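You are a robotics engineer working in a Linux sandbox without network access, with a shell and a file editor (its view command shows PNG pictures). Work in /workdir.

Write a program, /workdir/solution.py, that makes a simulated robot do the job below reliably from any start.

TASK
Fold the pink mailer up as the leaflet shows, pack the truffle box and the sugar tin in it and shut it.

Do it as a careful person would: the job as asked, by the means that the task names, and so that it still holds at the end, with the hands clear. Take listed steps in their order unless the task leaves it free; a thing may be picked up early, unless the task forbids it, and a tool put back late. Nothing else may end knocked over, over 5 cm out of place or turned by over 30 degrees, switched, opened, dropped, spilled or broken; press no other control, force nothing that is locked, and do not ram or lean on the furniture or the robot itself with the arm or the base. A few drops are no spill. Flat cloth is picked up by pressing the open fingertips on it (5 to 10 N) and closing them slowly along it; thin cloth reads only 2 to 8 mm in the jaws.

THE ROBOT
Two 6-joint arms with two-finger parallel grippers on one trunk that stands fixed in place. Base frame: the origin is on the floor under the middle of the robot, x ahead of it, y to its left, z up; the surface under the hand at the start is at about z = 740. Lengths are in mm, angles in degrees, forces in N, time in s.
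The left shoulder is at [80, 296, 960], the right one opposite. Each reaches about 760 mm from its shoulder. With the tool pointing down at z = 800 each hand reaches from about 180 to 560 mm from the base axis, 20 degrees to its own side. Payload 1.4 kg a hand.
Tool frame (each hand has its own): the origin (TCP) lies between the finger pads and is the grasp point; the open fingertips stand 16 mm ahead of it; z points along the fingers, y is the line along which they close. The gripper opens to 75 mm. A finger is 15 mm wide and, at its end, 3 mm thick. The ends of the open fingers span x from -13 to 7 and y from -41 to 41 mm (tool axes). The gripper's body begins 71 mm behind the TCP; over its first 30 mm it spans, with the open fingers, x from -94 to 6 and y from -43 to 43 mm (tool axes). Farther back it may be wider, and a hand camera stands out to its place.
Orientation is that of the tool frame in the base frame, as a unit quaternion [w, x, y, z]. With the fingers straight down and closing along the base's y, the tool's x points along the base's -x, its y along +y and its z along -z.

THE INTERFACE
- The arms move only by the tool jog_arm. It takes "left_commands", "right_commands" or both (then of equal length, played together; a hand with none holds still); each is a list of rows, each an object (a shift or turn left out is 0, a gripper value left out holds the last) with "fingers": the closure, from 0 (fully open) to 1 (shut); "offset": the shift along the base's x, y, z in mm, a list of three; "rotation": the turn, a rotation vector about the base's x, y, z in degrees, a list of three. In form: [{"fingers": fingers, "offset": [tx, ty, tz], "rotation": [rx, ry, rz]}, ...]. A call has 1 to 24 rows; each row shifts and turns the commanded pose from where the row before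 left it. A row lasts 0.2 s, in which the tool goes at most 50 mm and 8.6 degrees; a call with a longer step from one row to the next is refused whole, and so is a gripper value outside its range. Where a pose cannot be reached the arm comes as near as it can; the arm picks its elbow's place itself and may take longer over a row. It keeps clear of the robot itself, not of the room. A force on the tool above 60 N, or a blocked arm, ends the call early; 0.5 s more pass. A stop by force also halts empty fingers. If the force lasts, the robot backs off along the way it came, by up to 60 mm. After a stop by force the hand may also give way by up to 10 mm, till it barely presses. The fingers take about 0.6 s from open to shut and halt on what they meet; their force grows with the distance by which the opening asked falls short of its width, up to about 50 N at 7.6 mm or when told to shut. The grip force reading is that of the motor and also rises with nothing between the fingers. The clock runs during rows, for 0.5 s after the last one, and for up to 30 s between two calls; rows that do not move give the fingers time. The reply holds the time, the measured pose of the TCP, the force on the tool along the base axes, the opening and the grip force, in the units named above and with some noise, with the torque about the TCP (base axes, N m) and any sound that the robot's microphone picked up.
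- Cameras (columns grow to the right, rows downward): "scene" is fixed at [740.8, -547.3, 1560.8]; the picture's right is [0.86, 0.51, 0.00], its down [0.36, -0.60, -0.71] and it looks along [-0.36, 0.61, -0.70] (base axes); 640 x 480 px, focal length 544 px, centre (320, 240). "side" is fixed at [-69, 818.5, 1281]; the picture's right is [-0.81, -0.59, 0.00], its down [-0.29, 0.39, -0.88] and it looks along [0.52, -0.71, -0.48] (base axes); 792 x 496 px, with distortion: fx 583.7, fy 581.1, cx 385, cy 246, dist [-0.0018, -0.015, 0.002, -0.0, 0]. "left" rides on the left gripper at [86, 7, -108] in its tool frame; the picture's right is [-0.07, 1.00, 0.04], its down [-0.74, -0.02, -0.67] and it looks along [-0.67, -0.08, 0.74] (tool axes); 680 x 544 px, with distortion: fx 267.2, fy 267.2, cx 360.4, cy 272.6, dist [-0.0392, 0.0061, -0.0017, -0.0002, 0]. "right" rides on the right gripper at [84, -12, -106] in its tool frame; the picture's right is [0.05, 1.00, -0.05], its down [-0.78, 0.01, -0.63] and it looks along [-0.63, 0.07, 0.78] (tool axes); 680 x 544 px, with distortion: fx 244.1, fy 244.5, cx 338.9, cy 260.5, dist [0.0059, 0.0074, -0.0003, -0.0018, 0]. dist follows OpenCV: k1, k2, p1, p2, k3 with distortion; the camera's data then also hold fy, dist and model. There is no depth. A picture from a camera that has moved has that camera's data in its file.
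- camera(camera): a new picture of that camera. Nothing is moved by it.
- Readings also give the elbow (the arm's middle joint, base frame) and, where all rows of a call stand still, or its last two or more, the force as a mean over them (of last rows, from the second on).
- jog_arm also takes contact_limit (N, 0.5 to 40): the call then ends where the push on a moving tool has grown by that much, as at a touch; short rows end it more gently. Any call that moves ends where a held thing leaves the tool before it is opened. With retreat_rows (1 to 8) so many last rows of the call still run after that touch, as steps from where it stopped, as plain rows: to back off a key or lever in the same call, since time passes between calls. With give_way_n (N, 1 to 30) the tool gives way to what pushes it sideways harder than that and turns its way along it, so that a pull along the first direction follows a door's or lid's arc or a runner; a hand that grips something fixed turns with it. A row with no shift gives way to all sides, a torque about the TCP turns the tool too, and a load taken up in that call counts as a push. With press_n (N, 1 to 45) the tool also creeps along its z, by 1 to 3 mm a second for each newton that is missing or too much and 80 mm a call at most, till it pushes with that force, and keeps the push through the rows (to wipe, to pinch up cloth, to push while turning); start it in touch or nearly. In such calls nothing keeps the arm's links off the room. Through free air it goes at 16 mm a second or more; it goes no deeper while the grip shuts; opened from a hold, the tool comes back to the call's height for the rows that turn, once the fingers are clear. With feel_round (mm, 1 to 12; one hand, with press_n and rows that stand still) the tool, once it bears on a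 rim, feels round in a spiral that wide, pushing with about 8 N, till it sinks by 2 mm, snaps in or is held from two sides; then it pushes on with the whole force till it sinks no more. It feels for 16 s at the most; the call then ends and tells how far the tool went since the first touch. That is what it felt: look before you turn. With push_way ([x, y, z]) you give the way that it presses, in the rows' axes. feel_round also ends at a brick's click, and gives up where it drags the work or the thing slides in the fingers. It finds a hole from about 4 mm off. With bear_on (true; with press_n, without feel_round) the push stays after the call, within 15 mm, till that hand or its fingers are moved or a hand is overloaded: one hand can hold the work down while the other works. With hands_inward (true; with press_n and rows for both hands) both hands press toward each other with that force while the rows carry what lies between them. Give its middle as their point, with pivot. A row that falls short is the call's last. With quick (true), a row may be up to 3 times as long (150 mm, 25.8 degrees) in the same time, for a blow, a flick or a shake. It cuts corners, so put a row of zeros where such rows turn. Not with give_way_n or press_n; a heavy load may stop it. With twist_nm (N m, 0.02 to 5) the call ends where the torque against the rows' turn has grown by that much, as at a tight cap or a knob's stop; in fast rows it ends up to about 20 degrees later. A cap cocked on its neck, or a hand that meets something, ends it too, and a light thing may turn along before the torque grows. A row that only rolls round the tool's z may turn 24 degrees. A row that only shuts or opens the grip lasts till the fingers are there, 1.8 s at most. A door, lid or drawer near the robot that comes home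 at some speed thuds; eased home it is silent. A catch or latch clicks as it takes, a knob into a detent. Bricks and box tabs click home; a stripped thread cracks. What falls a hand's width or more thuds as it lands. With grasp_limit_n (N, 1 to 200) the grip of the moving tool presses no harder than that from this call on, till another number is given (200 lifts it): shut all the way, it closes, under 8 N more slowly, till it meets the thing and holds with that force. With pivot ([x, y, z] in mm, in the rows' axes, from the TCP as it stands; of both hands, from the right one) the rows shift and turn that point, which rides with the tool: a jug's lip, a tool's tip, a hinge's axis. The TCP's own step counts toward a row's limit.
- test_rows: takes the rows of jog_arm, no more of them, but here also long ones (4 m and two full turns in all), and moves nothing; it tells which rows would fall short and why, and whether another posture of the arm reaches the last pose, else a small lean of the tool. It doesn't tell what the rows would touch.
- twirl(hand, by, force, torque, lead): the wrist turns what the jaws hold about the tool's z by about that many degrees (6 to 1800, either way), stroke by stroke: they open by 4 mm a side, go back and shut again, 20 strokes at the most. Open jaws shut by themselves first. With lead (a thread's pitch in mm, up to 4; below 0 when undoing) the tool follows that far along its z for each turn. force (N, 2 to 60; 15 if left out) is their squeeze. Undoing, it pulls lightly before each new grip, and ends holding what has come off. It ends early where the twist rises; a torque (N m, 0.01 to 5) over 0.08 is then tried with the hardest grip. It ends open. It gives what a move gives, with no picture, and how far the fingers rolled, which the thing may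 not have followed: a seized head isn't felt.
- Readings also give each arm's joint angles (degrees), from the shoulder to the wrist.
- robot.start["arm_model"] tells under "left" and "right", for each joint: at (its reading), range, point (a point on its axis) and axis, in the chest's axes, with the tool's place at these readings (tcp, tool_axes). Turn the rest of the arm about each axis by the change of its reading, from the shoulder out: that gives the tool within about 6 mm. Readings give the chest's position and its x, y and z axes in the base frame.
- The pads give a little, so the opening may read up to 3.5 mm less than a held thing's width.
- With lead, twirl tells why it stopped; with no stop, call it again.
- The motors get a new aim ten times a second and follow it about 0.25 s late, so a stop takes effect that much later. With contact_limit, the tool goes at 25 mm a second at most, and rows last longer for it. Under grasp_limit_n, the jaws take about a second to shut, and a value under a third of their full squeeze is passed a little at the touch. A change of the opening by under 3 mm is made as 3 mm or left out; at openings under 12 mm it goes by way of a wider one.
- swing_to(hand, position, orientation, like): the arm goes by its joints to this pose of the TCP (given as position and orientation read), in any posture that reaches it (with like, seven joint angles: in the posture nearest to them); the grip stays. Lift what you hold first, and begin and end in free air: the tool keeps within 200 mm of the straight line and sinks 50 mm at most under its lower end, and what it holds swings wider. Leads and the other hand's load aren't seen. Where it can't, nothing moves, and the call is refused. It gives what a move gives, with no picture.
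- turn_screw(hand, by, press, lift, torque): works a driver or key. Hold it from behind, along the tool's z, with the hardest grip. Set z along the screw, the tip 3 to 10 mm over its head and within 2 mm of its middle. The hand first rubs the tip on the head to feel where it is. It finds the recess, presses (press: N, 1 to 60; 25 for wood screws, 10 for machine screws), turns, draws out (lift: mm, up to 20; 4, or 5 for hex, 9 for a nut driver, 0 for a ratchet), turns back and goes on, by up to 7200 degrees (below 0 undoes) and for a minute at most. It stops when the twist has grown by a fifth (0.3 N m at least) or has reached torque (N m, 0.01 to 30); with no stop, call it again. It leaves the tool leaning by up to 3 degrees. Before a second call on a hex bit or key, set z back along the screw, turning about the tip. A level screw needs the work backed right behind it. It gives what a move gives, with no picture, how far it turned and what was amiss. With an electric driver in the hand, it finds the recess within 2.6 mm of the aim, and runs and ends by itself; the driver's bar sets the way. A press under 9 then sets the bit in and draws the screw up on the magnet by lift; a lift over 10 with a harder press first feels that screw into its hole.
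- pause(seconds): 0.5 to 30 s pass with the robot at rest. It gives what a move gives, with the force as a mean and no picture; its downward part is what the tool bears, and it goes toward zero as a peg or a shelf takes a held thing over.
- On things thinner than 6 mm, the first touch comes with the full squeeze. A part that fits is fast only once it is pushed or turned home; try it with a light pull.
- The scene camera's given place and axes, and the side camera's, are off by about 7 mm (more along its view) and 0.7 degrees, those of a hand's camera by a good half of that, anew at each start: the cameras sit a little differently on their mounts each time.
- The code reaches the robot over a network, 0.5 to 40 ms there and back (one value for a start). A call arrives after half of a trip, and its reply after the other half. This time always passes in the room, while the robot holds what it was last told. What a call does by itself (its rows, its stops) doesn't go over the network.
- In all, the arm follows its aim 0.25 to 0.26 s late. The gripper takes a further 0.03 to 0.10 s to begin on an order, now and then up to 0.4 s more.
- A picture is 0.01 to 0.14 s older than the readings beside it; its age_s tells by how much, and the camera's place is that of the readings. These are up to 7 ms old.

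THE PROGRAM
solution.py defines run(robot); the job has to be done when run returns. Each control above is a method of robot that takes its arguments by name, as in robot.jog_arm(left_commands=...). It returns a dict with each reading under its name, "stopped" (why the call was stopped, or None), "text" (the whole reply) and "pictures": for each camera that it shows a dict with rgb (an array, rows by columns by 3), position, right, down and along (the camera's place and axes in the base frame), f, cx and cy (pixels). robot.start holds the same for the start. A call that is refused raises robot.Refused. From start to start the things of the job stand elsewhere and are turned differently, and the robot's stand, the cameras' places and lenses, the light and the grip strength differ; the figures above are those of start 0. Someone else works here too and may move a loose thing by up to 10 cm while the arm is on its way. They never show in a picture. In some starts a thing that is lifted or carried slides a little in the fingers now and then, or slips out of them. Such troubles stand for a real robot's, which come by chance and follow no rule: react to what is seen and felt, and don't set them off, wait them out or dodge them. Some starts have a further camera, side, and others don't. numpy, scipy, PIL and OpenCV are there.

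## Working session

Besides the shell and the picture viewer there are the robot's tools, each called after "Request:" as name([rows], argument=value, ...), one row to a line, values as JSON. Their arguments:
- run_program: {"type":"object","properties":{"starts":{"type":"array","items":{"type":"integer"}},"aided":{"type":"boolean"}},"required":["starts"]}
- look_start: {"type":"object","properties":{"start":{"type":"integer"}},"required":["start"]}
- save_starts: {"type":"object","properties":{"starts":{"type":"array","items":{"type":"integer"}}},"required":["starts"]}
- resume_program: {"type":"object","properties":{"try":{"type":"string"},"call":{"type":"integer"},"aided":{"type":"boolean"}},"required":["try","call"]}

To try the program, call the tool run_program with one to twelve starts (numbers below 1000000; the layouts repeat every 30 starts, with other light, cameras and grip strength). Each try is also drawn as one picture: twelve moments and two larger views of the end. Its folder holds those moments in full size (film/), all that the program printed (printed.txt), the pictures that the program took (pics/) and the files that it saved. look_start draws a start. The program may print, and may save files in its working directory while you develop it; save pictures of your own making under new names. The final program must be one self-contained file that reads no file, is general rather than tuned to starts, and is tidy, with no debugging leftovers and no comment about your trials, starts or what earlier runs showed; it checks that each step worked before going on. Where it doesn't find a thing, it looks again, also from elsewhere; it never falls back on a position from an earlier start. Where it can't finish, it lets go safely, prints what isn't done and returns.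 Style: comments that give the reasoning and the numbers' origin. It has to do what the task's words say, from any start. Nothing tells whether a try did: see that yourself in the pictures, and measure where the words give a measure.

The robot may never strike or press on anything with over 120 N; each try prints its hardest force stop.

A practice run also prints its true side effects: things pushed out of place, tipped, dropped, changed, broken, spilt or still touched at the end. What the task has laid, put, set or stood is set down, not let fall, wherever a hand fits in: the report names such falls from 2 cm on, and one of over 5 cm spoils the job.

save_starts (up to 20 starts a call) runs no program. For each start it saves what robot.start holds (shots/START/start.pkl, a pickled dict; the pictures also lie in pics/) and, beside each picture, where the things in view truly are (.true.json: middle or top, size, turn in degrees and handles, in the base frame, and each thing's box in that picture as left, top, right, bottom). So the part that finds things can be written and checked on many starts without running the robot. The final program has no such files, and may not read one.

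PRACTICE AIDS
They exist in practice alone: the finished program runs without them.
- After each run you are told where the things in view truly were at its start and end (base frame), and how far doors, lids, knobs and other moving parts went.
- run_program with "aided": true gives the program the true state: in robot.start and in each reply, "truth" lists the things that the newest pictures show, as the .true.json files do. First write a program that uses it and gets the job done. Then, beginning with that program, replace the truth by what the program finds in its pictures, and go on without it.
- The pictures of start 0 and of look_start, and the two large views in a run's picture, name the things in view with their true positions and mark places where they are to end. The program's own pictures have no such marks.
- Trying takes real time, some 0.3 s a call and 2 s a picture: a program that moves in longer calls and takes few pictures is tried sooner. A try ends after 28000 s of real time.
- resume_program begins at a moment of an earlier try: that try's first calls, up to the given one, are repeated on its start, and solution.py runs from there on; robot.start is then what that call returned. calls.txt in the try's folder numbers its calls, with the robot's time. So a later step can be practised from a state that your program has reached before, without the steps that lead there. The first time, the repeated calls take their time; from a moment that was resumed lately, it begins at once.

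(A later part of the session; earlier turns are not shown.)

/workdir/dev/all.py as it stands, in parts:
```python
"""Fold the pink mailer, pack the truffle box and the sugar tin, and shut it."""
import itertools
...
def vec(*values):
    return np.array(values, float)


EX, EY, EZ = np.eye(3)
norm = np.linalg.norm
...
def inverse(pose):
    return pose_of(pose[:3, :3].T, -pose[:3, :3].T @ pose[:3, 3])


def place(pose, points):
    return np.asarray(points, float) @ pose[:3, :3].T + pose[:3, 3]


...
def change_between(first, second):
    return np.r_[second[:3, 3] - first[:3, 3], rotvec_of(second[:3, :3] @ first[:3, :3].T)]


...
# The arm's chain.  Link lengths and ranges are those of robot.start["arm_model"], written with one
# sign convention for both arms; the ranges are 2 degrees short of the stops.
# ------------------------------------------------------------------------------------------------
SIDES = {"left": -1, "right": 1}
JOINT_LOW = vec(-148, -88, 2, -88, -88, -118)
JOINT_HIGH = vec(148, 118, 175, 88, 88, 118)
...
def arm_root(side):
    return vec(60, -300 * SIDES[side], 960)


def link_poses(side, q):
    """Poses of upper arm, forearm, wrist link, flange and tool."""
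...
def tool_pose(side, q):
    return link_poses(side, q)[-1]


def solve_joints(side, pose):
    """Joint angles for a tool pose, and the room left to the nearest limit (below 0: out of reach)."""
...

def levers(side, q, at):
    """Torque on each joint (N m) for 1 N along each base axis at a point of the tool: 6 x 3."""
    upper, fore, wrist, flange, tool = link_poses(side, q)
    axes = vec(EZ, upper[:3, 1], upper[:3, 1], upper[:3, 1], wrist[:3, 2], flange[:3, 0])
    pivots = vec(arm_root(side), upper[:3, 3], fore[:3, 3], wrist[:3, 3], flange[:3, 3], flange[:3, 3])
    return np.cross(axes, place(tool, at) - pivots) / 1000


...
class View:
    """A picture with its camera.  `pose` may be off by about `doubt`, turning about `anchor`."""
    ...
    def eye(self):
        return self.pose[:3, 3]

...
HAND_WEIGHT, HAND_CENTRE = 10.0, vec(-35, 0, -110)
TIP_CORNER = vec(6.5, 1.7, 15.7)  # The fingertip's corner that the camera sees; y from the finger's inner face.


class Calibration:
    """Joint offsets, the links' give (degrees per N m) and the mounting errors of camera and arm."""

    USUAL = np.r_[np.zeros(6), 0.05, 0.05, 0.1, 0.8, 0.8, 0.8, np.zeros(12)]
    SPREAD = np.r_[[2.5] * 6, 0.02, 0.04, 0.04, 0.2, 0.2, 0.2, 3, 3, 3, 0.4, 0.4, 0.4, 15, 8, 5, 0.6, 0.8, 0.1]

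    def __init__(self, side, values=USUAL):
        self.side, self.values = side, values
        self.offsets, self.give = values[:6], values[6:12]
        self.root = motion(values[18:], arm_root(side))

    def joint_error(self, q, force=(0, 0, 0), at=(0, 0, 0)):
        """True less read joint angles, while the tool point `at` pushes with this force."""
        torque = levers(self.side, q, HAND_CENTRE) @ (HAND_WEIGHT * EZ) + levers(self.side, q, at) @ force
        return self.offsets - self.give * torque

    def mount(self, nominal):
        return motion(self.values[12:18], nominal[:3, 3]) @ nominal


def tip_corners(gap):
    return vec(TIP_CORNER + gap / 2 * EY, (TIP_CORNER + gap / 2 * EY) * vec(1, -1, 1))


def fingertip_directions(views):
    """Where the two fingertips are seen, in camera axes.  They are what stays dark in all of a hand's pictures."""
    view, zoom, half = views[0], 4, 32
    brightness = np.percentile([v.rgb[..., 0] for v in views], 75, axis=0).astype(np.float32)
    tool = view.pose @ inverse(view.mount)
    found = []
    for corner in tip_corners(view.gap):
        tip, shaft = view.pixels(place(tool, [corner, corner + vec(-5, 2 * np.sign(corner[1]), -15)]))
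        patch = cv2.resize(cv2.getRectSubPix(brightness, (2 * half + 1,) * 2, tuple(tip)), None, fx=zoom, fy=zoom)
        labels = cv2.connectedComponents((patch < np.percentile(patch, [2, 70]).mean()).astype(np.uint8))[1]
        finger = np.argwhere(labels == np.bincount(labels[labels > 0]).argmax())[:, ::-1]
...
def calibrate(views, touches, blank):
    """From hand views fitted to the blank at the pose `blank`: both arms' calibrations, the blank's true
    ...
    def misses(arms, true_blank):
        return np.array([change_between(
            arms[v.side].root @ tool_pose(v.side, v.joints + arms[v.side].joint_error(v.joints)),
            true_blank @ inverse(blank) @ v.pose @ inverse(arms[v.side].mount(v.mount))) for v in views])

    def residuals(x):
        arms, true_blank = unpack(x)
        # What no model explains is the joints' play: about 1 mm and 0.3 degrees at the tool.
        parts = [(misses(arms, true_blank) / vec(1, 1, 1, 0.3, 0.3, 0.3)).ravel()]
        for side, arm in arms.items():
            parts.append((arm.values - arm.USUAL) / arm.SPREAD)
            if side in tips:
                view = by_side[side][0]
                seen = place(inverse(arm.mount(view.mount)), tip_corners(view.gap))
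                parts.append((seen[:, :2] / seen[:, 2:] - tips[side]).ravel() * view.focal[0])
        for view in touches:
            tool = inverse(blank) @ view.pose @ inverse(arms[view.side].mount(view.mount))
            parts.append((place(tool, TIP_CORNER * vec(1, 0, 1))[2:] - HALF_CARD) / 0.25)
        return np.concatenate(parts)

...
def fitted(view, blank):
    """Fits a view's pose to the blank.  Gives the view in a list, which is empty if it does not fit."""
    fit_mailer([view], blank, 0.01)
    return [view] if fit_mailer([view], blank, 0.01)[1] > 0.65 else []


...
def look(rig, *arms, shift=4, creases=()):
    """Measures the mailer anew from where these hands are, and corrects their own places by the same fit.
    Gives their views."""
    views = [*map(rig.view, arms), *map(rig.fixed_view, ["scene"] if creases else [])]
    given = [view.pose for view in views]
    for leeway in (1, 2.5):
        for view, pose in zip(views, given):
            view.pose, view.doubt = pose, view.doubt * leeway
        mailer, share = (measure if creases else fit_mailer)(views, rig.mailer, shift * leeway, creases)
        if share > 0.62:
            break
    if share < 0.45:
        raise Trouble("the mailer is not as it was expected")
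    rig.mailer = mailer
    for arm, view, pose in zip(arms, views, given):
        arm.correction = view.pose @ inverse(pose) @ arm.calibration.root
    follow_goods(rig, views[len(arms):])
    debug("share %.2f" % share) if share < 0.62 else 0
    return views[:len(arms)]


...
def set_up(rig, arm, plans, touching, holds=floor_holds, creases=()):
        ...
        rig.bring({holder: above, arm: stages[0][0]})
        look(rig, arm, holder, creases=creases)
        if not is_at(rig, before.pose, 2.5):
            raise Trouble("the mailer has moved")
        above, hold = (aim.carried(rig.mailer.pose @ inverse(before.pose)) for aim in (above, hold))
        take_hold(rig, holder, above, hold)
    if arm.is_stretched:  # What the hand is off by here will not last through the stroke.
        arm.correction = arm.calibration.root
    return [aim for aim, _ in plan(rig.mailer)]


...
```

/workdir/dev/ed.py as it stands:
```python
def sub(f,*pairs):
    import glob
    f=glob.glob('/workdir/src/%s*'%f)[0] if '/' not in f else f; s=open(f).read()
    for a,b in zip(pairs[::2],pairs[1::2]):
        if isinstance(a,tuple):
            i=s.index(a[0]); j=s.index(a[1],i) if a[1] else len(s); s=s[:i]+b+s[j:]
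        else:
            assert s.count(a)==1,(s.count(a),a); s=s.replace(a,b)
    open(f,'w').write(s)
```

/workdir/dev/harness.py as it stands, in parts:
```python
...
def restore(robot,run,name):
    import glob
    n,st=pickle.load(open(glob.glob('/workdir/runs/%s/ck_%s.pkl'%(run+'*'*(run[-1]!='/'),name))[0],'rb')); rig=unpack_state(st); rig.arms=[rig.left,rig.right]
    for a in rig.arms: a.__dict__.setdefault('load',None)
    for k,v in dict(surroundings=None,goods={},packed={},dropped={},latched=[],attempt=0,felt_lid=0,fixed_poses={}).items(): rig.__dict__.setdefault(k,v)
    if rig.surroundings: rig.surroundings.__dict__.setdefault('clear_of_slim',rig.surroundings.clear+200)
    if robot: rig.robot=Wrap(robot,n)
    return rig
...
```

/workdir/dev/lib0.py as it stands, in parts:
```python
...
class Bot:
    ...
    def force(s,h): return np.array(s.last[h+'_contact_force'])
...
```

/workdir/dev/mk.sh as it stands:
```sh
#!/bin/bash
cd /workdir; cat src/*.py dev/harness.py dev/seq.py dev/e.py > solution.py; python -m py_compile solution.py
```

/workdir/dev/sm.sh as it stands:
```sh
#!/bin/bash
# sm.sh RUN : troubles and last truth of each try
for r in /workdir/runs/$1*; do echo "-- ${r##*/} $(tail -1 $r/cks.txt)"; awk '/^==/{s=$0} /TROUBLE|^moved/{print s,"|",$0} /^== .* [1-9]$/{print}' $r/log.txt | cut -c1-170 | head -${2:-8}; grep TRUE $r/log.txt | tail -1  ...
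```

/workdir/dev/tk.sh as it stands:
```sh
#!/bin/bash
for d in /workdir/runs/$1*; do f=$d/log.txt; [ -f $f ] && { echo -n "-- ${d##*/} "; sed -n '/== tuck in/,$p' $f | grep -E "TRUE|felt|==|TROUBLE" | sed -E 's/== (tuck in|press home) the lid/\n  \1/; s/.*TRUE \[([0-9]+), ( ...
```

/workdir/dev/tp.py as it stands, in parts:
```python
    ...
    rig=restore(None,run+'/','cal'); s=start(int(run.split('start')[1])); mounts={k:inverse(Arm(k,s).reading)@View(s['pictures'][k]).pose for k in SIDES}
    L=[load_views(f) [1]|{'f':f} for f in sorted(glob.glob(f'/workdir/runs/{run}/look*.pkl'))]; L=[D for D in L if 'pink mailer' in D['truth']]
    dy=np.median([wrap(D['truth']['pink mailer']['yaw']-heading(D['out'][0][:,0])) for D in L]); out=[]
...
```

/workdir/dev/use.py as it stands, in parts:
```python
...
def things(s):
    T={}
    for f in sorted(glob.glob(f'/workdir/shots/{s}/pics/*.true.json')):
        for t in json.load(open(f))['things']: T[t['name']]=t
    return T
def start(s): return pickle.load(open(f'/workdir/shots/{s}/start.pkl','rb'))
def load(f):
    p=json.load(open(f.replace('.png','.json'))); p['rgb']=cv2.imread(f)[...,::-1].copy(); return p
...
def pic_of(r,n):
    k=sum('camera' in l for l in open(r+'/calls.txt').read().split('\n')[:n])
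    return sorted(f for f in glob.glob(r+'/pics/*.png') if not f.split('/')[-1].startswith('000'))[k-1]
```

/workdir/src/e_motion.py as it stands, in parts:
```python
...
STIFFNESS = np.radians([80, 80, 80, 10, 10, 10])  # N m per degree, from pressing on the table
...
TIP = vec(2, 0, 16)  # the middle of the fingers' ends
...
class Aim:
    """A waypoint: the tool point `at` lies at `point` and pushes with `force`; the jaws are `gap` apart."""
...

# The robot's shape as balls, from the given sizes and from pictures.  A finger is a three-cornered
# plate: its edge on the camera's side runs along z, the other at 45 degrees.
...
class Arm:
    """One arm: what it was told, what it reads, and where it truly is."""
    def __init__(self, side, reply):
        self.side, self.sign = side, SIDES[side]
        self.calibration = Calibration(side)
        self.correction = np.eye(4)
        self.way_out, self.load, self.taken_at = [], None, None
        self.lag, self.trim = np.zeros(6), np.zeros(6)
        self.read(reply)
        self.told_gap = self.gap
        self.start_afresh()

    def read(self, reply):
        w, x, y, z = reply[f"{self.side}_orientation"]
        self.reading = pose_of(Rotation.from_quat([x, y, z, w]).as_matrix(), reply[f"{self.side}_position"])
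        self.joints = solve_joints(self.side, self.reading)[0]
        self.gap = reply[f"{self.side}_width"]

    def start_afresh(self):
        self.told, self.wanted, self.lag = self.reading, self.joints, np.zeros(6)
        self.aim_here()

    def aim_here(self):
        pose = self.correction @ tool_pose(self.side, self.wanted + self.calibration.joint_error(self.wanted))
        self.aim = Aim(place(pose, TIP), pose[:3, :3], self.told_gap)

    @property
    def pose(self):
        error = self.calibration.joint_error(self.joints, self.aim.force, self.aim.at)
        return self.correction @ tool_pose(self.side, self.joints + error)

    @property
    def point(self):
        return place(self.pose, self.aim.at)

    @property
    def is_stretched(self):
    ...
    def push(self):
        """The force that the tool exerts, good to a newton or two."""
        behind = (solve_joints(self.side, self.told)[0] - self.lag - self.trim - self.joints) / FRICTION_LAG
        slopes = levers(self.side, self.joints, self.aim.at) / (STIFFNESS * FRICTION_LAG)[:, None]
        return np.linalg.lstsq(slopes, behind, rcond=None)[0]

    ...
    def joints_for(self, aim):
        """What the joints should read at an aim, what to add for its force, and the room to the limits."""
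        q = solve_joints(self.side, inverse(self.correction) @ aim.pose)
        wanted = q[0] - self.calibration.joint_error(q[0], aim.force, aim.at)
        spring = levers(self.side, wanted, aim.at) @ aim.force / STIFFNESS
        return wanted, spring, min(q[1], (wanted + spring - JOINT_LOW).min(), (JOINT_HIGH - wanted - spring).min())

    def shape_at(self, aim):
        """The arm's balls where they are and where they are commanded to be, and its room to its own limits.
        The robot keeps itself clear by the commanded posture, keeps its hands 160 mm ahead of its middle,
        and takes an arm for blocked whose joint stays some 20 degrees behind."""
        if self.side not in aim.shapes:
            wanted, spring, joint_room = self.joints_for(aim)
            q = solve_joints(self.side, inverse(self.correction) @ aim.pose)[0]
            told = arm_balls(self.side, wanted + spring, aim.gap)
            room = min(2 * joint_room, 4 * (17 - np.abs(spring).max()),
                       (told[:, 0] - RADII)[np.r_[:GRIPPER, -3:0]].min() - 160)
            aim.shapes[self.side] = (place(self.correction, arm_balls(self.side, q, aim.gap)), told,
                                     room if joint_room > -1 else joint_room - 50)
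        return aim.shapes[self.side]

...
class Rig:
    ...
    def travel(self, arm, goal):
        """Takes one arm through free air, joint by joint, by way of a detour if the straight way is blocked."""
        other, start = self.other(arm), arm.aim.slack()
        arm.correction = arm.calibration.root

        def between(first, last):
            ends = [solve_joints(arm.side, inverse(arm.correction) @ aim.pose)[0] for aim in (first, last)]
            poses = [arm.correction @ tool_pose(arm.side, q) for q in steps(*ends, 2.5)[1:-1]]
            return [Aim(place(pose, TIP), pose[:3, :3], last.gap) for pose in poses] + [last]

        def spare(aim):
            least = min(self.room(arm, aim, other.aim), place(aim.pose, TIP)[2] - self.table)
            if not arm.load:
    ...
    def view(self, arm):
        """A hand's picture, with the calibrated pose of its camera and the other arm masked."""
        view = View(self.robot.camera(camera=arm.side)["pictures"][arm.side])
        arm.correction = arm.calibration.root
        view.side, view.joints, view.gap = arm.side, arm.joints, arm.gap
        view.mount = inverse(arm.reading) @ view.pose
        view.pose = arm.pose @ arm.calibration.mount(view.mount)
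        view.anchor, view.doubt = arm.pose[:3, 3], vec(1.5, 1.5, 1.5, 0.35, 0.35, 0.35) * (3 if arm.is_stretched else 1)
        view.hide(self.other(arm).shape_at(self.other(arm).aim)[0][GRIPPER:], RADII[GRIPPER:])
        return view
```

```bash
cd /workdir/dev; cat > p.py <<'E'
from ed import sub
sub('a_',('def levers(side',None),'''def joint_effects(side, q):
    """The tool's pose, and how a small turn of each joint shifts the TCP (mm per radian) and turns it: 6 x 3 each."""
    upper, fore, wrist, flange, tool = link_poses(side, q)
    axes = vec(EZ, upper[:3, 1], upper[:3, 1], upper[:3, 1], wrist[:3, 2], flange[:3, 0])
    pivots = vec(arm_root(side), upper[:3, 3], fore[:3, 3], wrist[:3, 3], flange[:3, 3], flange[:3, 3])
    return tool, np.cross(axes, tool[:3, 3] - pivots), axes


def levers(side, q, *points):
    """Torque on each joint (N m) for 1 N along each base axis, at each of some points of the tool: 6 x 3 each."""
    tool, shifts, turns = joint_effects(side, q)
    return (shifts + np.cross(turns, vec(*points)[:, None] @ tool[:3, :3].T)) / 1000


''','JOINT_LOW = vec(-148, -88, 2, -88','JOINT_LOW = vec(-148, -88, 14, -88','the ranges are 2 degrees short of the stops.','the elbow is straight at 14 degrees.')
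sub('d_',('class Calibration','    def mount'),'''class Calibration:
    """Joint offsets, the links' give (degrees per N m), the camera's mounting error and the robot's own alignment."""

    USUAL = np.r_[np.zeros(6), 0.05, 0.07, 0.1, 0.45, 0.83, 0.8, np.zeros(10), -0.8, 0]
    SPREAD = np.r_[1, 1, 1, 3, 3, 3, 0.02, 0.03, 0.03, 0.1, 0.1, 0.2, 3, 3, 3, 0.4, 0.4, 0.4, 20, 6, 6, 0.3, 0.8, 1.2]

    def __init__(self, side, values=USUAL):
        self.side, self.values = side, values
        self.offsets, self.give = values[:6], values[6:12]

    def bending(self, q, force, at):
        """What offsets and give add to the joints, while the tool point `at` pushes with this force."""
        of_weight, of_force = levers(self.side, q, HAND_CENTRE, at)
        return self.offsets - self.give * (of_weight[:, 2] * HAND_WEIGHT + of_force @ force)

    def aligning(self, q):
        """What the joints add to shift and turn all poses alike.  Pictures from a stretched arm show that
        this never exceeds 8.6 degrees in any joint."""
        tool, shifts, turns = joint_effects(self.side, q)
        turn = np.radians(self.values[21:])
        shift = self.values[18:21] + np.cross(turn, tool[:3, 3] - arm_root(self.side))
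        change = np.degrees(np.linalg.solve(np.c_[shifts, turns].T, np.r_[shift, turn]))
        return change / max(1, np.abs(change).max() / 8.6)

    def true_pose(self, read, force=(0, 0, 0), at=(0, 0, 0)):
        q = read + self.bending(read, force, at)
        return tool_pose(self.side, q + self.aligning(q))

    def reading(self, true, force, at):
        """What the joints read when they truly stand at these angles."""
        q = true - self.aligning(true - self.aligning(true))
        return q - self.bending(q - self.offsets, force, at)

''','''            arms[v.side].root @ tool_pose(v.side, v.joints + arms[v.side].joint_error(v.joints)),
''','''            arms[v.side].true_pose(v.joints),
''','''            if side in tips:
''','''            # Pointing down straight ahead of its shoulder, a hand's place is read right to about a millimetre.
            parts += [change_between(tool_pose(side, q), arm.true_pose(q))[:3] / 1.5 for q in STRAIGHT_AHEAD]
            if side in tips:
''','''y from the finger's inner face.
''','''y from the finger's inner face.
STRAIGHT_AHEAD = vec((0, 25, 125, 30, 0, 0), (0, 45, 90, 45, 0, 0), (0, 10, 100, 70, 0, 0))
''')
sub('e_','''self.correction @ tool_pose(self.side, self.wanted + self.calibration.joint_error(self.wanted))''','self.correction @ self.calibration.true_pose(self.wanted)',
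('        error = self.calibration.joint_error(self.joints','\n    @property\n    def point'),'''        return self.correction @ self.calibration.true_pose(self.joints, self.aim.force, self.aim.at)
''',('    @property\n    def is_stretched','    @property\n    def push'),'',
'slopes = levers(self.side, self.joints, self.aim.at) / (','slopes = levers(self.side, self.joints, self.aim.at)[0] / (',
'slopes = levers(self.side, self.joints, self.aim.at)\n','slopes = levers(self.side, self.joints, self.aim.at)[0]\n',
('        q = solve_joints(self.side, inverse(self.correction) @ aim.pose)\n','\n    def shape_at'),'''        q, room = solve_joints(self.side, inverse(self.correction) @ aim.pose)
        wanted = self.calibration.reading(np.maximum(q, JOINT_LOW), aim.force, aim.at)
        spring = levers(self.side, q, aim.at)[0] @ aim.force / STIFFNESS
        return wanted, spring, min(room, (wanted + spring - JOINT_LOW).min(), (JOINT_HIGH - wanted - spring).min())
''',' * (3 if arm.is_stretched else 1)','')
sub('h_',('    if arm.is_stretched','    return [aim for aim, _ in plan'),'')
sub('g_','''        arm.correction = arm.calibration.root
''','','view.pose @ inverse(pose) @ arm.calibration.root','view.pose @ inverse(pose)')
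s=open('/workdir/src/e_motion.py').read().replace('arm.calibration.root','np.eye(4)'); open('/workdir/src/e_motion.py','w').write(s)
E
cp -r ../src ../src_118; python p.py; cat > tc.py <<'E'
from use import *
import os
for q in STRAIGHT_AHEAD[:len(sys.argv)==1 and 3]: print(tool_pose('right',q)[:3,3])
for f in sorted(glob.glob('tp_11[78]*.pkl'))[int(sys.argv[1])::2]:
    run=f[3:-4]; R='/workdir/runs/'+run; n=int(run.split('start')[1]); s=start(n); mounts={k:inverse(Arm(k,s).reading)@View(s['pictures'][k]).pose for k in SIDES}
    rig=restore(None,run+'/','cal'); M=rig.mailer; N=int(open(R+'/cks.txt').readline().split()[1])
    k=sum('camera' in l for l in open(R+'/calls.txt').read().split('\n')[:N])
    fs=sorted(x for x in glob.glob(R+'/pics/*.png') if not x.split('/')[-1].startswith('000'))[:k]; V=[]; T=[]
    fs=[x for x in fs if x.endswith(('left.png','right.png'))][2:-2]
    for i,x in enumerate(fs):
        v=View(load(x)); v.side='left' if 'left' in x else 'right'; v.mount=mounts[v.side]; v.joints=solve_joints(v.side,v.pose@inverse(v.mount))[0]; v.gap=75
        c=getattr(rig,v.side).calibration
        v.pose=c.root@tool_pose(v.side,v.joints+c.bending(v.joints,vec(0,0,-3*(i>=len(fs)-2)),TIP))@c.mount(v.mount); v.anchor=v.eye; v.doubt=vec(4,4,4,1,1,1)
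        (T if i>=len(fs)-2 else V).extend(fitted(v,M))
    t=time.time(); arms,B,miss=calibrate(V,T,M.pose); t=time.time()-t
    tr=vec(*things(n)['pink mailer']['centre']); print(n,'%.1f %.0fs'%(miss,t),B[:3,3]-tr,end=' ')
    D=pickle.load(open(f,'rb'))
    E={side:np.array([change_between(arms[side].true_pose(d['q']),d['true']@getattr(rig,side).calibration.mount(mounts[side])@inverse(arms[side].mount(mounts[side])))[:3]+B[:3,3]-tr for d in D if d['side']==side]) for side in SIDES}
    for side in SIDES: print(side[0],E[side].mean(0),E[side].std(0),'%.0f'%np.abs(E[side]).max(),end=' ')
    a=Arm('right',s); a.calibration=arms['right']; e=[]
    for d in D:
        if d['side']=='right':
            P=d['true']; aim=Aim(place(P,TIP),P[:3,:3],0,force=(0,0,-10)); w,_,room=a.joints_for(aim)
            if room>0: e.append(norm(change_between(P,a.calibration.true_pose(w,aim.force,aim.at))[:3]))
    print('inv %.1f %.1f'%(np.median(e),max(e)))
E
(python tc.py 0 > o0 2>&1 & python tc.py 1 > o1 2>&1; wait); cat o0 o1 | tr -s ' '
```

```text
17 1.1 6s [ 0.3 -0.6 1. ] l [ 0.1 -0.8 1.6] [1. 1.5 1.1] 4 r [-0.4 -0.2 0.8] [1. 1.5 0.8] 4 inv 0.0 0.2
20 1.4 6s [-0.8 1.6 -0.9] l [-0.1 0.7 0.2] [0.9 1.2 0.7] 4 r [ 0.5 0.6 -1.2] [1. 1.2 0.9] 4 inv 0.0 0.1
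24 1.4 4s [-0.7 -0.2 -0.4] l [-0.1 0.4 -0.8] [0.9 2. 0.9] 8 r [0.3 0.7 0.1] [1.4 1.7 0.9] 6 inv 0.0 1.2
31 1.4 5s [-0.3 -0.1 -0.4] l [ 1. -0.4 0.7] [1. 1.3 0.9] 4 r [ 1.3 0. -0.3] [1.1 1.7 1.1] 4 inv 0.0 0.0
34 1.2 7s [-0.4 -0.5 -0.4] l [-0.5 -0.9 0.1] [0.9 1.4 1. ] 5 r [ 0.5 0.8 -0.1] [1.1 1.9 0.9] 5 inv 0.0 0.3
58 1.4 5s [ 0.5 -1.2 -0.7] l [-0.1 -1.3 0.6] [1.3 1.3 1.1] 6 r [ 0.6 -0.9 0.4] [1. 1.7 1.5] 4 inv 0.1 0.3
18 1.0 6s [ 0.5 -0.3 -0.8] l [ 0.4 -0.3 0.4] [1.3 1.5 1. ] 4 r [ 0.9 -0.1 0.1] [1.1 1.4 1.1] 4 inv 0.0 0.0
23 1.3 5s [0.2 0.4 0.1] l [-0.2 -0.6 -0.2] [0.9 1.2 0.9] 3 r [0.4 0.5 0.3] [1. 1.7 0.9] 5 inv 0.0 0.4
25 1.1 6s [ 0. 0.1 -0.2] l [ 0. -0.3 0.6] [0.7 1.2 1. ] 4 r [ 0.8 -0.1 1.6] [1.5 1.6 1.3] 7 inv 0.1 0.3
33 1.2 5s [-1.3 -0.5 0.2] l [-0.8 -0.7 -0.3] [1.1 1.2 1. ] 3 r [0.2 0.3 0.6] [1. 1.6 0.8] 4 inv 0.0 0.0
56 1.3 5s [-0.2 -0. -0.7] l [ 0.9 -0.3 -0.6] [0.9 1.2 1. ] 3 r [ 0.2 0.2 -0.1] [1. 1.4 0.9] 5 inv 0.0 0.5
59 1.3 5s [-1.9 0.7 0.1] l [0.2 0.4 0.6] [1. 1.3 0.8] 3 r [-1.6 0.8 0.5] [1.1 1.5 1.1] 4 inv 0.0 0.0
```

```bash
cd /workdir/dev; echo 'def main(robot): go(Rig(Wrap(robot)))' > e.py; ./mk.sh; grep -n "joint_error\|\.root" ../solution.py
```

```text
(no output)
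```

Request:
run_program(starts=[58,35,36,37,39], aided=true)

```text
start 58: the program ran to its end; ended at 1023 s after 558 calls; force stops 0; side effects: none; picture: runs/121_start58/film.png
truly, at the start (base frame, mm): pink mailer middle [374.0, -47.0, 746.0], turned -113.0 degrees; truffle box middle [559.0, 214.0, 755.0], turned -7.0 degrees; pink mailer inside top [377.0, -49.0, 747.0], turned -113.0 degrees; sugar tin middle [484.0, -395.0, 754.0], turned -111.0 degrees; copper post middle [364.0, 511.0, 775.0], turned 7.0 degrees; copper post middle [318.0, 467.0, 775.0], turned -9.0 degrees; copper post middle [341.0, 354.0, 775.0], turned -60.0 degrees; copper post middle [338.0, 614.0, 775.0], turned 12.0 degrees; pink mailer right outer wall middle [325.0, -164.0, 746.0], turned to -0.0 degrees (shut 90.0, open 0.0); pink mailer right wall top middle [311.0, -198.0, 746.0], turned to 0.0 degrees (shut 90.0, open 0.0); pink mailer right inner wall middle [297.0, -232.0, 746.0], turned to 0.0 degrees (shut 90.0, open 0.0); pink mailer right front ear middle [245.0, -119.0, 746.0], turned to -0.0 degrees (shut 90.0, open 0.0); napkin holder middle [538.0, 494.0, 759.0], turned -105.0 degrees; pink mailer right back ear middle [413.0, -190.0, 746.0], turned to 0.0 degrees (shut 90.0, open 0.0); pink mailer front wall middle [289.0, -12.0, 746.0], turned to 0.0 degrees (shut 90.0, open 0.0); pink mailer back wall middle [459.0, -83.0, 746.0], turned to -0.0 degrees (shut 90.0, open 0.0)
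truly, at the end (base frame, mm): pink mailer middle [409.0, -2.0, 746.0], turned -93.0 degrees; truffle box middle [442.0, 0.0, 758.0], turned -93.0 degrees; pink mailer inside top [413.0, -2.0, 747.0], turned -93.0 degrees; sugar tin middle [390.0, -14.0, 757.0], turned -102.0 degrees; copper post middle [341.0, 354.0, 775.0], turned -60.0 degrees; copper post middle [318.0, 467.0, 775.0], turned -9.0 degrees; copper post middle [364.0, 511.0, 775.0], turned 7.0 degrees; battery middle [309.0, -534.0, 759.0], turned -84.0 degrees; battery middle [267.0, -538.0, 759.0], turned -84.0 degrees; battery rest middle [288.0, -536.0, 752.0], turned -84.0 degrees; white globe middle [390.0, -558.0, 770.0], turned -18.0 degrees; pink mailer right wall top middle [404.0, -92.0, 813.0], turned to 91.1 degrees (shut 90.0, open 0.0); pink mailer left wall top middle [415.0, 88.0, 812.0], turned to 93.6 degrees (shut 90.0, open 0.0); pink mailer right front ear middle [371.0, -90.0, 778.0], turned to 89.5 degrees (shut 90.0, open 0.0); pink mailer right outer wall middle [404.0, -95.0, 779.0], turned to 89.6 degrees (shut 90.0, open 0.0); pink mailer left front ear middle [382.0, 90.0, 778.0], turned to 89.5 degrees (shut 90.0, open 0.0)
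truly, parts that move: pink mailer right outer wall turns from 90 (shut) to 0 (open) degrees: -0 at the start, -0 to 90.5 on the way, 89.6 at the end; pink mailer right wall top turns from 90 (shut) to 0 (open) degrees: 0 at the start, -0.4 to 94.1 on the way, 91.1 at the end; pink mailer right inner wall turns from 90 (shut) to 0 (open) degrees: 0 at the start, 0 to 128.6 on the way, 88.3 at the end; pink mailer right front ear turns from 90 (shut) to 0 (open) degrees: -0 at the start, -76.4 to 150.2 on the way, 89.5 at the end; pink mailer right back ear turns from 90 (shut) to 0 (open) degrees: 0 at the start, 0 to 147.7 on the way, 89.5 at the end; pink mailer front wall turns from 90 (shut) to 0 (open) degrees: 0 at the start, 0 to 160.6 on the way, 89.2 at the end; pink mailer back wall turns from 90 (shut) to 0 (open) degrees: -0 at the start, -0.3 to 91.1 on the way, 91.1 at the end; pink mailer left inner wall turns from 90 (shut) to 0 (open) degrees: -0 at the start, -0 to 128.8 on the way, 85.8 at the end
The mailer is folded, packed and shut.

start 35: the program ran to its end; ended at 1101 s after 596 calls; force stops 0; side effects: none; picture: runs/121_start35/film.png
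truly, at the start (base frame, mm): pink mailer middle [503.0, -62.0, 736.0], turned 65.0 degrees; truffle box middle [437.0, 260.0, 746.0], turned -16.0 degrees; pink mailer inside top [500.0, -60.0, 738.0], turned 65.0 degrees; sugar tin middle [369.0, -367.0, 744.0], turned 86.0 degrees; pink mailer right lid wing middle [380.0, 112.0, 736.0], turned to 0.0 degrees (shut 90.0, open 0.0); pink mailer tuck flap middle [257.0, 51.0, 736.0], turned to -0.0 degrees (shut 90.0, open 0.0); pink mailer lid middle [336.0, 15.0, 736.0], turned to -0.0 degrees (shut 90.0, open 0.0); pink mailer left lid wing middle [291.0, -83.0, 736.0], turned to 0.0 degrees (shut 90.0, open 0.0); pink mailer right back ear middle [469.0, 82.0, 736.0], turned to -0.0 degrees (shut 90.0, open 0.0); pink mailer back wall middle [419.0, -23.0, 736.0], turned to -0.0 degrees (shut 90.0, open 0.0); pink mailer left back ear middle [372.0, -129.0, 736.0], turned to 0.0 degrees (shut 90.0, open 0.0); pink mailer left wall top middle [435.0, -211.0, 736.0], turned to 0.0 degrees (shut 90.0, open 0.0); pink mailer left inner wall middle [420.0, -244.0, 736.0], turned to 0.0 degrees (shut 90.0, open 0.0); pink mailer left outer wall middle [450.0, -177.0, 736.0], turned to -0.0 degrees (shut 90.0, open 0.0); copper post middle [367.0, 340.0, 766.0], turned 24.0 degrees; pink mailer right outer wall middle [556.0, 54.0, 736.0], turned to -0.0 degrees (shut 90.0, open 0.0)
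truly, at the end (base frame, mm): pink mailer middle [416.0, -9.0, 736.0], turned -89.0 degrees; truffle box middle [450.0, -10.0, 749.0], turned -89.0 degrees; pink mailer inside top [420.0, -9.0, 738.0], turned -89.0 degrees; sugar tin middle [402.0, -21.0, 747.0], turned 100.0 degrees; copper post middle [367.0, 340.0, 766.0], turned 24.0 degrees; copper post middle [359.0, 445.0, 766.0], turned -48.0 degrees; copper post middle [404.0, 447.0, 766.0], turned -56.0 degrees; copper post middle [315.0, 547.0, 766.0], turned -1.0 degrees; pink mailer right wall top middle [418.0, -99.0, 803.0], turned to 93.5 degrees (shut 90.0, open 0.0); pink mailer right front ear middle [385.0, -100.0, 769.0], turned to 89.5 degrees (shut 90.0, open 0.0); pink mailer left wall top middle [414.0, 81.0, 803.0], turned to 93.6 degrees (shut 90.0, open 0.0); pink mailer right outer wall middle [418.0, -102.0, 770.0], turned to 89.6 degrees (shut 90.0, open 0.0); pink mailer right inner wall middle [418.0, -95.0, 770.0], turned to 85.9 degrees (shut 90.0, open 0.0); pink mailer right lid wing middle [419.0, -89.0, 776.0], turned to 95.1 degrees (shut 90.0, open 0.0); pink mailer left front ear middle [381.0, 81.0, 769.0], turned to 89.5 degrees (shut 90.0, open 0.0); pink mailer left outer wall middle [414.0, 85.0, 770.0], turned to 89.6 degrees (shut 90.0, open 0.0)
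truly, parts that move: pink mailer right lid wing turns from 90 (shut) to 0 (open) degrees: 0 at the start, 0 to 161 on the way, 95.1 at the end; pink mailer tuck flap turns from 90 (shut) to 0 (open) degrees: -0 at the start, -0 to 130.8 on the way, 88.2 at the end; pink mailer lid turns from 90 (shut) to 0 (open) degrees: -0 at the start, -27.9 to 91.4 on the way, 91.4 at the end; pink mailer left lid wing turns from 90 (shut) to 0 (open) degrees: 0 at the start, 0 to 161.1 on the way, 94.8 at the end; pink mailer right back ear turns from 90 (shut) to 0 (open) degrees: -0 at the start, -0 to 155.8 on the way, 89.5 at the end; pink mailer back wall turns from 90 (shut) to 0 (open) degrees: -0 at the start, -0.5 to 91.2 on the way, 90.9 at the end; pink mailer left back ear turns from 90 (shut) to 0 (open) degrees: 0 at the start, 0 to 157.3 on the way, 89.5 at the end; pink mailer left wall top turns from 90 (shut) to 0 (open) degrees: 0 at the start, 0 to 95.1 on the way, 93.6 at the end
The mailer is folded, packed and shut.

start 36: the program ran to its end; ended at 1077 s after 599 calls; force stops 0; side effects: none; picture: runs/121_start36/film.png
truly, at the start (base frame, mm): pink mailer middle [387.0, -35.0, 743.0], turned -115.0 degrees; truffle box middle [341.0, 320.0, 754.0], turned 141.0 degrees; pink mailer inside top [390.0, -36.0, 745.0], turned -115.0 degrees; sugar tin middle [535.0, -316.0, 751.0], turned 58.0 degrees; battery middle [340.0, -465.0, 756.0], turned -82.0 degrees; battery middle [379.0, -459.0, 756.0], turned -82.0 degrees; battery rest middle [359.0, -462.0, 749.0], turned -82.0 degrees; white globe middle [448.0, -458.0, 767.0], turned -1.0 degrees; pink mailer front wall middle [303.0, 4.0, 743.0], turned to 0.0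 degrees (shut 90.0, open 0.0); pink mailer left front ear middle [353.0, 109.0, 743.0], turned to -0.0 degrees (shut 90.0, open 0.0); white globe middle [449.0, -400.0, 767.0], turned -1.0 degrees; marquee heart middle [419.0, -692.0, 755.0], turned -64.0 degrees; white globe middle [507.0, -459.0, 767.0], turned -1.0 degrees; globe holder middle [478.0, -429.0, 747.0], turned -91.0 degrees; pink mailer right front ear middle [255.0, -102.0, 743.0], turned to -0.0 degrees (shut 90.0, open 0.0); pink mailer left outer wall middle [440.0, 81.0, 743.0], turned to -0.0 degrees (shut 90.0, open 0.0)
truly, at the end (base frame, mm): pink mailer middle [404.0, -7.0, 743.0], turned -93.0 degrees; truffle box middle [439.0, -6.0, 757.0], turned 87.0 degrees; pink mailer inside top [408.0, -7.0, 745.0], turned -93.0 degrees; sugar tin middle [387.0, -23.0, 754.0], turned -24.0 degrees; white globe middle [449.0, -400.0, 767.0], turned -1.0 degrees; battery middle [340.0, -465.0, 756.0], turned -82.0 degrees; battery middle [379.0, -459.0, 756.0], turned -82.0 degrees; copper post middle [233.0, 451.0, 773.0], turned -33.0 degrees; battery rest middle [359.0, -462.0, 749.0], turned -82.0 degrees; white globe middle [448.0, -458.0, 767.0], turned -1.0 degrees; white globe middle [508.0, -400.0, 767.0], turned -1.0 degrees; globe holder middle [478.0, -429.0, 747.0], turned -91.0 degrees; white globe middle [507.0, -459.0, 767.0], turned -1.0 degrees; pink mailer right wall top middle [400.0, -97.0, 810.0], turned to 91.8 degrees (shut 90.0, open 0.0); copper post middle [174.0, 518.0, 773.0], turned 2.0 degrees; pink mailer left wall top middle [409.0, 83.0, 810.0], turned to 93.9 degrees (shut 90.0, open 0.0)
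truly, parts that move: pink mailer front wall turns from 90 (shut) to 0 (open) degrees: 0 at the start, 0 to 160 on the way, 89.4 at the end; pink mailer left front ear turns from 90 (shut) to 0 (open) degrees: -0 at the start, -74.5 to 149.7 on the way, 89.5 at the end; pink mailer right front ear turns from 90 (shut) to 0 (open) degrees: -0 at the start, -74.5 to 149.9 on the way, 89.5 at the end; pink mailer left outer wall turns from 90 (shut) to 0 (open) degrees: -0 at the start, -1.7 to 90.5 on the way, 89.6 at the end; pink mailer right inner wall turns from 90 (shut) to 0 (open) degrees: 0 at the start, 0 to 123.5 on the way, 87.6 at the end; pink mailer right wall top turns from 90 (shut) to 0 (open) degrees: 0 at the start, -0.6 to 94.9 on the way, 91.8 at the end; pink mailer right back ear turns from 90 (shut) to 0 (open) degrees: 0 at the start, 0 to 153.9 on the way, 89.5 at the end; pink mailer left wall top turns from 90 (shut) to 0 (open) degrees: -0 at the start, -0 to 94.9 on the way, 93.9 at the end
The mailer is folded, packed and shut.

start 37: the program ran to its end; ended at 1065 s after 576 calls; force stops 0; side effects: none; picture: runs/121_start37/film.png
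truly, at the start (base frame, mm): pink mailer middle [440.0, 1.0, 741.0], turned -106.0 degrees; truffle box middle [646.0, 117.0, 750.0], turned -171.0 degrees; pink mailer inside top [444.0, 0.0, 742.0], turned -106.0 degrees; sugar tin middle [593.0, -299.0, 748.0], turned -90.0 degrees; pink mailer left front ear middle [384.0, 138.0, 741.0], turned to -0.0 degrees (shut 90.0, open 0.0); pink mailer front wall middle [351.0, 26.0, 741.0], turned to 0.0 degrees (shut 90.0, open 0.0); pink mailer left outer wall middle [475.0, 123.0, 741.0], turned to -0.0 degrees (shut 90.0, open 0.0); battery middle [256.0, -564.0, 754.0], turned -61.0 degrees; pink mailer left wall top middle [485.0, 158.0, 741.0], turned to -0.0 degrees (shut 90.0, open 0.0); battery middle [220.0, -584.0, 754.0], turned -61.0 degrees; battery rest middle [237.0, -574.0, 747.0], turned -61.0 degrees; white globe middle [393.0, -542.0, 765.0], turned -64.0 degrees; pink mailer left inner wall middle [495.0, 193.0, 741.0], turned to -0.0 degrees (shut 90.0, open 0.0); pink mailer right front ear middle [320.0, -86.0, 741.0], turned to -0.0 degrees (shut 90.0, open 0.0); white globe middle [448.0, -515.0, 765.0], turned -64.0 degrees; white globe middle [420.0, -596.0, 765.0], turned -64.0 degrees
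truly, at the end (base frame, mm): pink mailer middle [419.0, -1.0, 741.0], turned -94.0 degrees; truffle box middle [453.0, 2.0, 753.0], turned 86.0 degrees; copper post middle [457.0, 350.0, 770.0], turned 12.0 degrees; white globe middle [448.0, -515.0, 765.0], turned -64.0 degrees; white globe middle [393.0, -542.0, 765.0], turned -64.0 degrees; copper post middle [452.0, 522.0, 770.0], turned -7.0 degrees; pink mailer right wall top middle [413.0, -91.0, 808.0], turned to 93.6 degrees (shut 90.0, open 0.0); pink mailer left wall top middle [424.0, 89.0, 808.0], turned to 93.7 degrees (shut 90.0, open 0.0); battery middle [256.0, -564.0, 754.0], turned -61.0 degrees; pink mailer left front ear middle [391.0, 91.0, 773.0], turned to 89.5 degrees (shut 90.0, open 0.0); pink mailer right front ear middle [380.0, -89.0, 773.0], turned to 89.5 degrees (shut 90.0, open 0.0); pink mailer right outer wall middle [413.0, -95.0, 775.0], turned to 89.6 degrees (shut 90.0, open 0.0); globe holder middle [434.0, -556.0, 745.0], turned -154.0 degrees; pink mailer left outer wall middle [425.0, 92.0, 775.0], turned to 89.6 degrees (shut 90.0, open 0.0); pink mailer right inner wall middle [413.0, -88.0, 774.0], turned to 85.8 degrees (shut 90.0, open 0.0); pink mailer right lid wing middle [415.0, -81.0, 781.0], turned to 94.4 degrees (shut 90.0, open 0.0)
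truly, parts that move: pink mailer left front ear turns from 90 (shut) to 0 (open) degrees: -0 at the start, -77 to 148.7 on the way, 89.5 at the end; pink mailer front wall turns from 90 (shut) to 0 (open) degrees: 0 at the start, 0 to 160.8 on the way, 89.4 at the end; pink mailer left outer wall turns from 90 (shut) to 0 (open) degrees: -0 at the start, -1.5 to 90.5 on the way, 89.6 at the end; pink mailer left wall top turns from 90 (shut) to 0 (open) degrees: -0 at the start, -0 to 94.9 on the way, 93.7 at the end; pink mailer left inner wall turns from 90 (shut) to 0 (open) degrees: -0 at the start, -0 to 123.7 on the way, 85.6 at the end; pink mailer right front ear turns from 90 (shut) to 0 (open) degrees: -0 at the start, -77 to 150.3 on the way, 89.5 at the end; pink mailer right inner wall turns from 90 (shut) to 0 (open) degrees: 0 at the start, 0 to 123.4 on the way, 85.8 at the end; pink mailer right wall top turns from 90 (shut) to 0 (open) degrees: 0 at the start, 0 to 94.9 on the way, 93.6 at the end
The mailer is folded, packed and shut.

start 39: the program ran to its end; ended at 1067 s after 580 calls; force stops 0; side effects: none; picture: runs/121_start39/film.png
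truly, at the start (base frame, mm): pink mailer middle [402.0, 175.0, 737.0], turned -89.0 degrees; truffle box middle [463.0, 534.0, 746.0], turned -143.0 degrees; pink mailer inside top [406.0, 176.0, 738.0], turned -89.0 degrees; sugar tin middle [576.0, -143.0, 744.0], turned 86.0 degrees; battery middle [527.0, -389.0, 750.0], turned -110.0 degrees; battery rest middle [546.0, -396.0, 743.0], turned -110.0 degrees; battery middle [566.0, -403.0, 750.0], turned -110.0 degrees; pink mailer left front ear middle [309.0, 290.0, 737.0], turned to -0.0 degrees (shut 90.0, open 0.0); pink mailer left wall top middle [399.0, 339.0, 737.0], turned to -0.0 degrees (shut 90.0, open 0.0); pink mailer left inner wall middle [398.0, 376.0, 737.0], turned to 0.0 degrees (shut 90.0, open 0.0); pink mailer left outer wall middle [400.0, 302.0, 737.0], turned to -0.0 degrees (shut 90.0, open 0.0); pink mailer front wall middle [310.0, 173.0, 737.0], turned to 0.0 degrees (shut 90.0, open 0.0); white globe middle [635.0, -288.0, 761.0], turned -10.0 degrees; copper post middle [277.0, 581.0, 766.0], turned 40.0 degrees; pink mailer left back ear middle [491.0, 294.0, 737.0], turned to 0.0 degrees (shut 90.0, open 0.0); white globe middle [646.0, -228.0, 761.0], turned -10.0 degrees
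truly, at the end (base frame, mm): pink mailer middle [406.0, -11.0, 737.0], turned -90.0 degrees; truffle box middle [439.0, 0.0, 749.0], turned 90.0 degrees; pink mailer inside top [410.0, -11.0, 738.0], turned -90.0 degrees; sugar tin middle [389.0, -26.0, 747.0], turned 59.0 degrees; battery middle [527.0, -389.0, 750.0], turned -110.0 degrees; pink mailer right wall top middle [406.0, -101.0, 804.0], turned to 93.5 degrees (shut 90.0, open 0.0); pink mailer right front ear middle [373.0, -101.0, 769.0], turned to 89.5 degrees (shut 90.0, open 0.0); battery rest middle [546.0, -396.0, 743.0], turned -110.0 degrees; pink mailer right outer wall middle [406.0, -105.0, 771.0], turned to 89.6 degrees (shut 90.0, open 0.0); pink mailer left wall top middle [406.0, 79.0, 804.0], turned to 93.4 degrees (shut 90.0, open 0.0); copper post middle [277.0, 581.0, 766.0], turned 40.0 degrees; pink mailer right inner wall middle [406.0, -98.0, 770.0], turned to 85.9 degrees (shut 90.0, open 0.0); battery middle [566.0, -403.0, 750.0], turned -110.0 degrees; pink mailer right lid wing middle [407.0, -91.0, 777.0], turned to 94.2 degrees (shut 90.0, open 0.0); pink mailer right back ear middle [438.0, -101.0, 769.0], turned to 89.5 degrees (shut 90.0, open 0.0); pink mailer left front ear middle [373.0, 79.0, 769.0], turned to 89.5 degrees (shut 90.0, open 0.0)
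truly, parts that move: pink mailer left front ear turns from 90 (shut) to 0 (open) degrees: -0 at the start, -75.9 to 149 on the way, 89.5 at the end; pink mailer left wall top turns from 90 (shut) to 0 (open) degrees: -0 at the start, -0 to 94.9 on the way, 93.4 at the end; pink mailer left inner wall turns from 90 (shut) to 0 (open) degrees: 0 at the start, 0 to 124.7 on the way, 85.9 at the end; pink mailer left outer wall turns from 90 (shut) to 0 (open) degrees: -0 at the start, -0.3 to 90.5 on the way, 89.6 at the end; pink mailer front wall turns from 90 (shut) to 0 (open) degrees: 0 at the start, 0 to 160.5 on the way, 89.4 at the end; pink mailer left back ear turns from 90 (shut) to 0 (open) degrees: 0 at the start, 0 to 157.3 on the way, 89.5 at the end; pink mailer back wall turns from 90 (shut) to 0 (open) degrees: -0 at the start, -0 to 91.1 on the way, 90.8 at the end; pink mailer left lid wing turns from 90 (shut) to 0 (open) degrees: 0 at the start, 0 to 163.8 on the way, 96.8 at the end
The mailer is folded, packed and shut.
```

```bash
cd /workdir/dev; ./sm.sh 121; ./tk.sh 121 | head -80; cat fin.py; wc -l ../src/*.py
```

```text
-- 121_start35 til 592 1087
 #592 TRUE [416, -9, 736] -89 fw=89 l=91 tf=88 lfe=90 lbe=90 low=90 lwt=94 liw=86 llw=95 rfe=90 rwt=94 rlw=95
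-- 121_start36 til 595 1064
 #595 TRUE [404, -7, 743] -93 fw=89 l=92 lfe=90 low=90 lwt=94 liw=86 llw=95 rfe=90 row=90 rwt=92 riw=88 rlw=95
-- 121_start37 til 572 1051
 #572 TRUE [419, -1, 741] -94 fw=89 l=92 tf=88 lfe=90 lbe=90 low=90 lwt=94 liw=86 llw=95 rfe=90 row=90 rwt=94 riw=86 rlw=94
-- 121_start39 til 576 1053
 #576 TRUE [406, -11, 737] -90 fw=89 l=92 lfe=90 low=90 lwt=93 liw=86 llw=97 rfe=90 row=90 rwt=94 riw=86 rlw=94
-- 121_start58 til 554 1009
 #554 TRUE [409, -2, 746] -93 fw=89 l=91 tf=88 lfe=90 low=90 lwt=94 liw=86 llw=95 rfe=90 rwt=91 riw=88 rlw=91
-- 121_start35    tuck in 0 423:-10/70 423:-9/92 423:-10/117 423:-10/115 423:-2/118 423:12/110 423:17/120 423:20/121 423:27/122 421:39/131 421:48/127 421:66/123 421:70/123 416:91/88 416:91/88 felt 0.90 92.5 416:91/88 

-- 121_start36    tuck in 0 416:-9/66 416:-8/92 416:-9/118 416:-9/118 416:1/118 416:13/113 416:15/118 416:21/123 416:27/124 416:37/124 416:51/120 416:63/119 418:68/114 403:91/88 403:91/88 felt 0.94 92.5 404:92 

-- 121_start37    tuck in 0 419:-7/66 419:-6/93 419:-8/114 419:-7/119 419:4/120 419:10/116 419:13/119 419:17/126 419:23/126 419:40/122 420:61/114 421:70/113 429:70/110 417:91/88 417:91/88 felt 0.94 92.5 419:92/88 

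-- 121_start39    tuck in 0 411:-10/68 411:-9/92 411:-10/115 411:-10/115 411:-2/115 411:14/114 411:16/115 411:22/115 411:29/115 415:40/115 419:56/109 420:67/107 420:69/107 405:92/88 405:92/88 felt 0.91 92.5 406:92 

-- 121_start58    tuck in 0 415:-8/68 415:-7/92 415:-8/115 415:-8/115 415:tf=115 414:14/112 414:18/115 414:24/115 414:30/115 413:43/120 413:52/120 413:61/120 414:66/120 409:90/89 409:91/88 felt 0.91 92.5 409:91/88 

import glob,re
s='\n\n\n'.join(open(f).read().strip('\n') for f in sorted(glob.glob('/workdir/src/*.py')))+'\n'
s=re.sub(r'(?m)^ *(if [^:\n]*: )?(debug|note|show|truth|explain|explain_travel)\(.*\n','',s)
s=re.sub(r'(?s)    @property\n    def push\(self\):.*?\n\n','',s,1)
open('/workdir/solution.py','w').write(s); compile(s,'s','exec')
print(len(s.split('\n')),[l for l in s.split('\n') if re.search(r'debug|truth|CHUNK|show\(|note\(|\.push\b',l)])
   162 ../src/a_geometry.py
   137 ../src/b_mailer.py
   272 ../src/c_vision.py
   104 ../src/d_calibration.py
   326 ../src/e_motion.py
   136 ../src/f_table.py
   161 ../src/g_survey.py
   183 ../src/h_strokes.py
   414 ../src/i_flaps.py
   220 ../src/j1_goods.py
   184 ../src/j2_place.py
   169 ../src/k_lid.py
   128 ../src/m_job.py
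  2596 total
```

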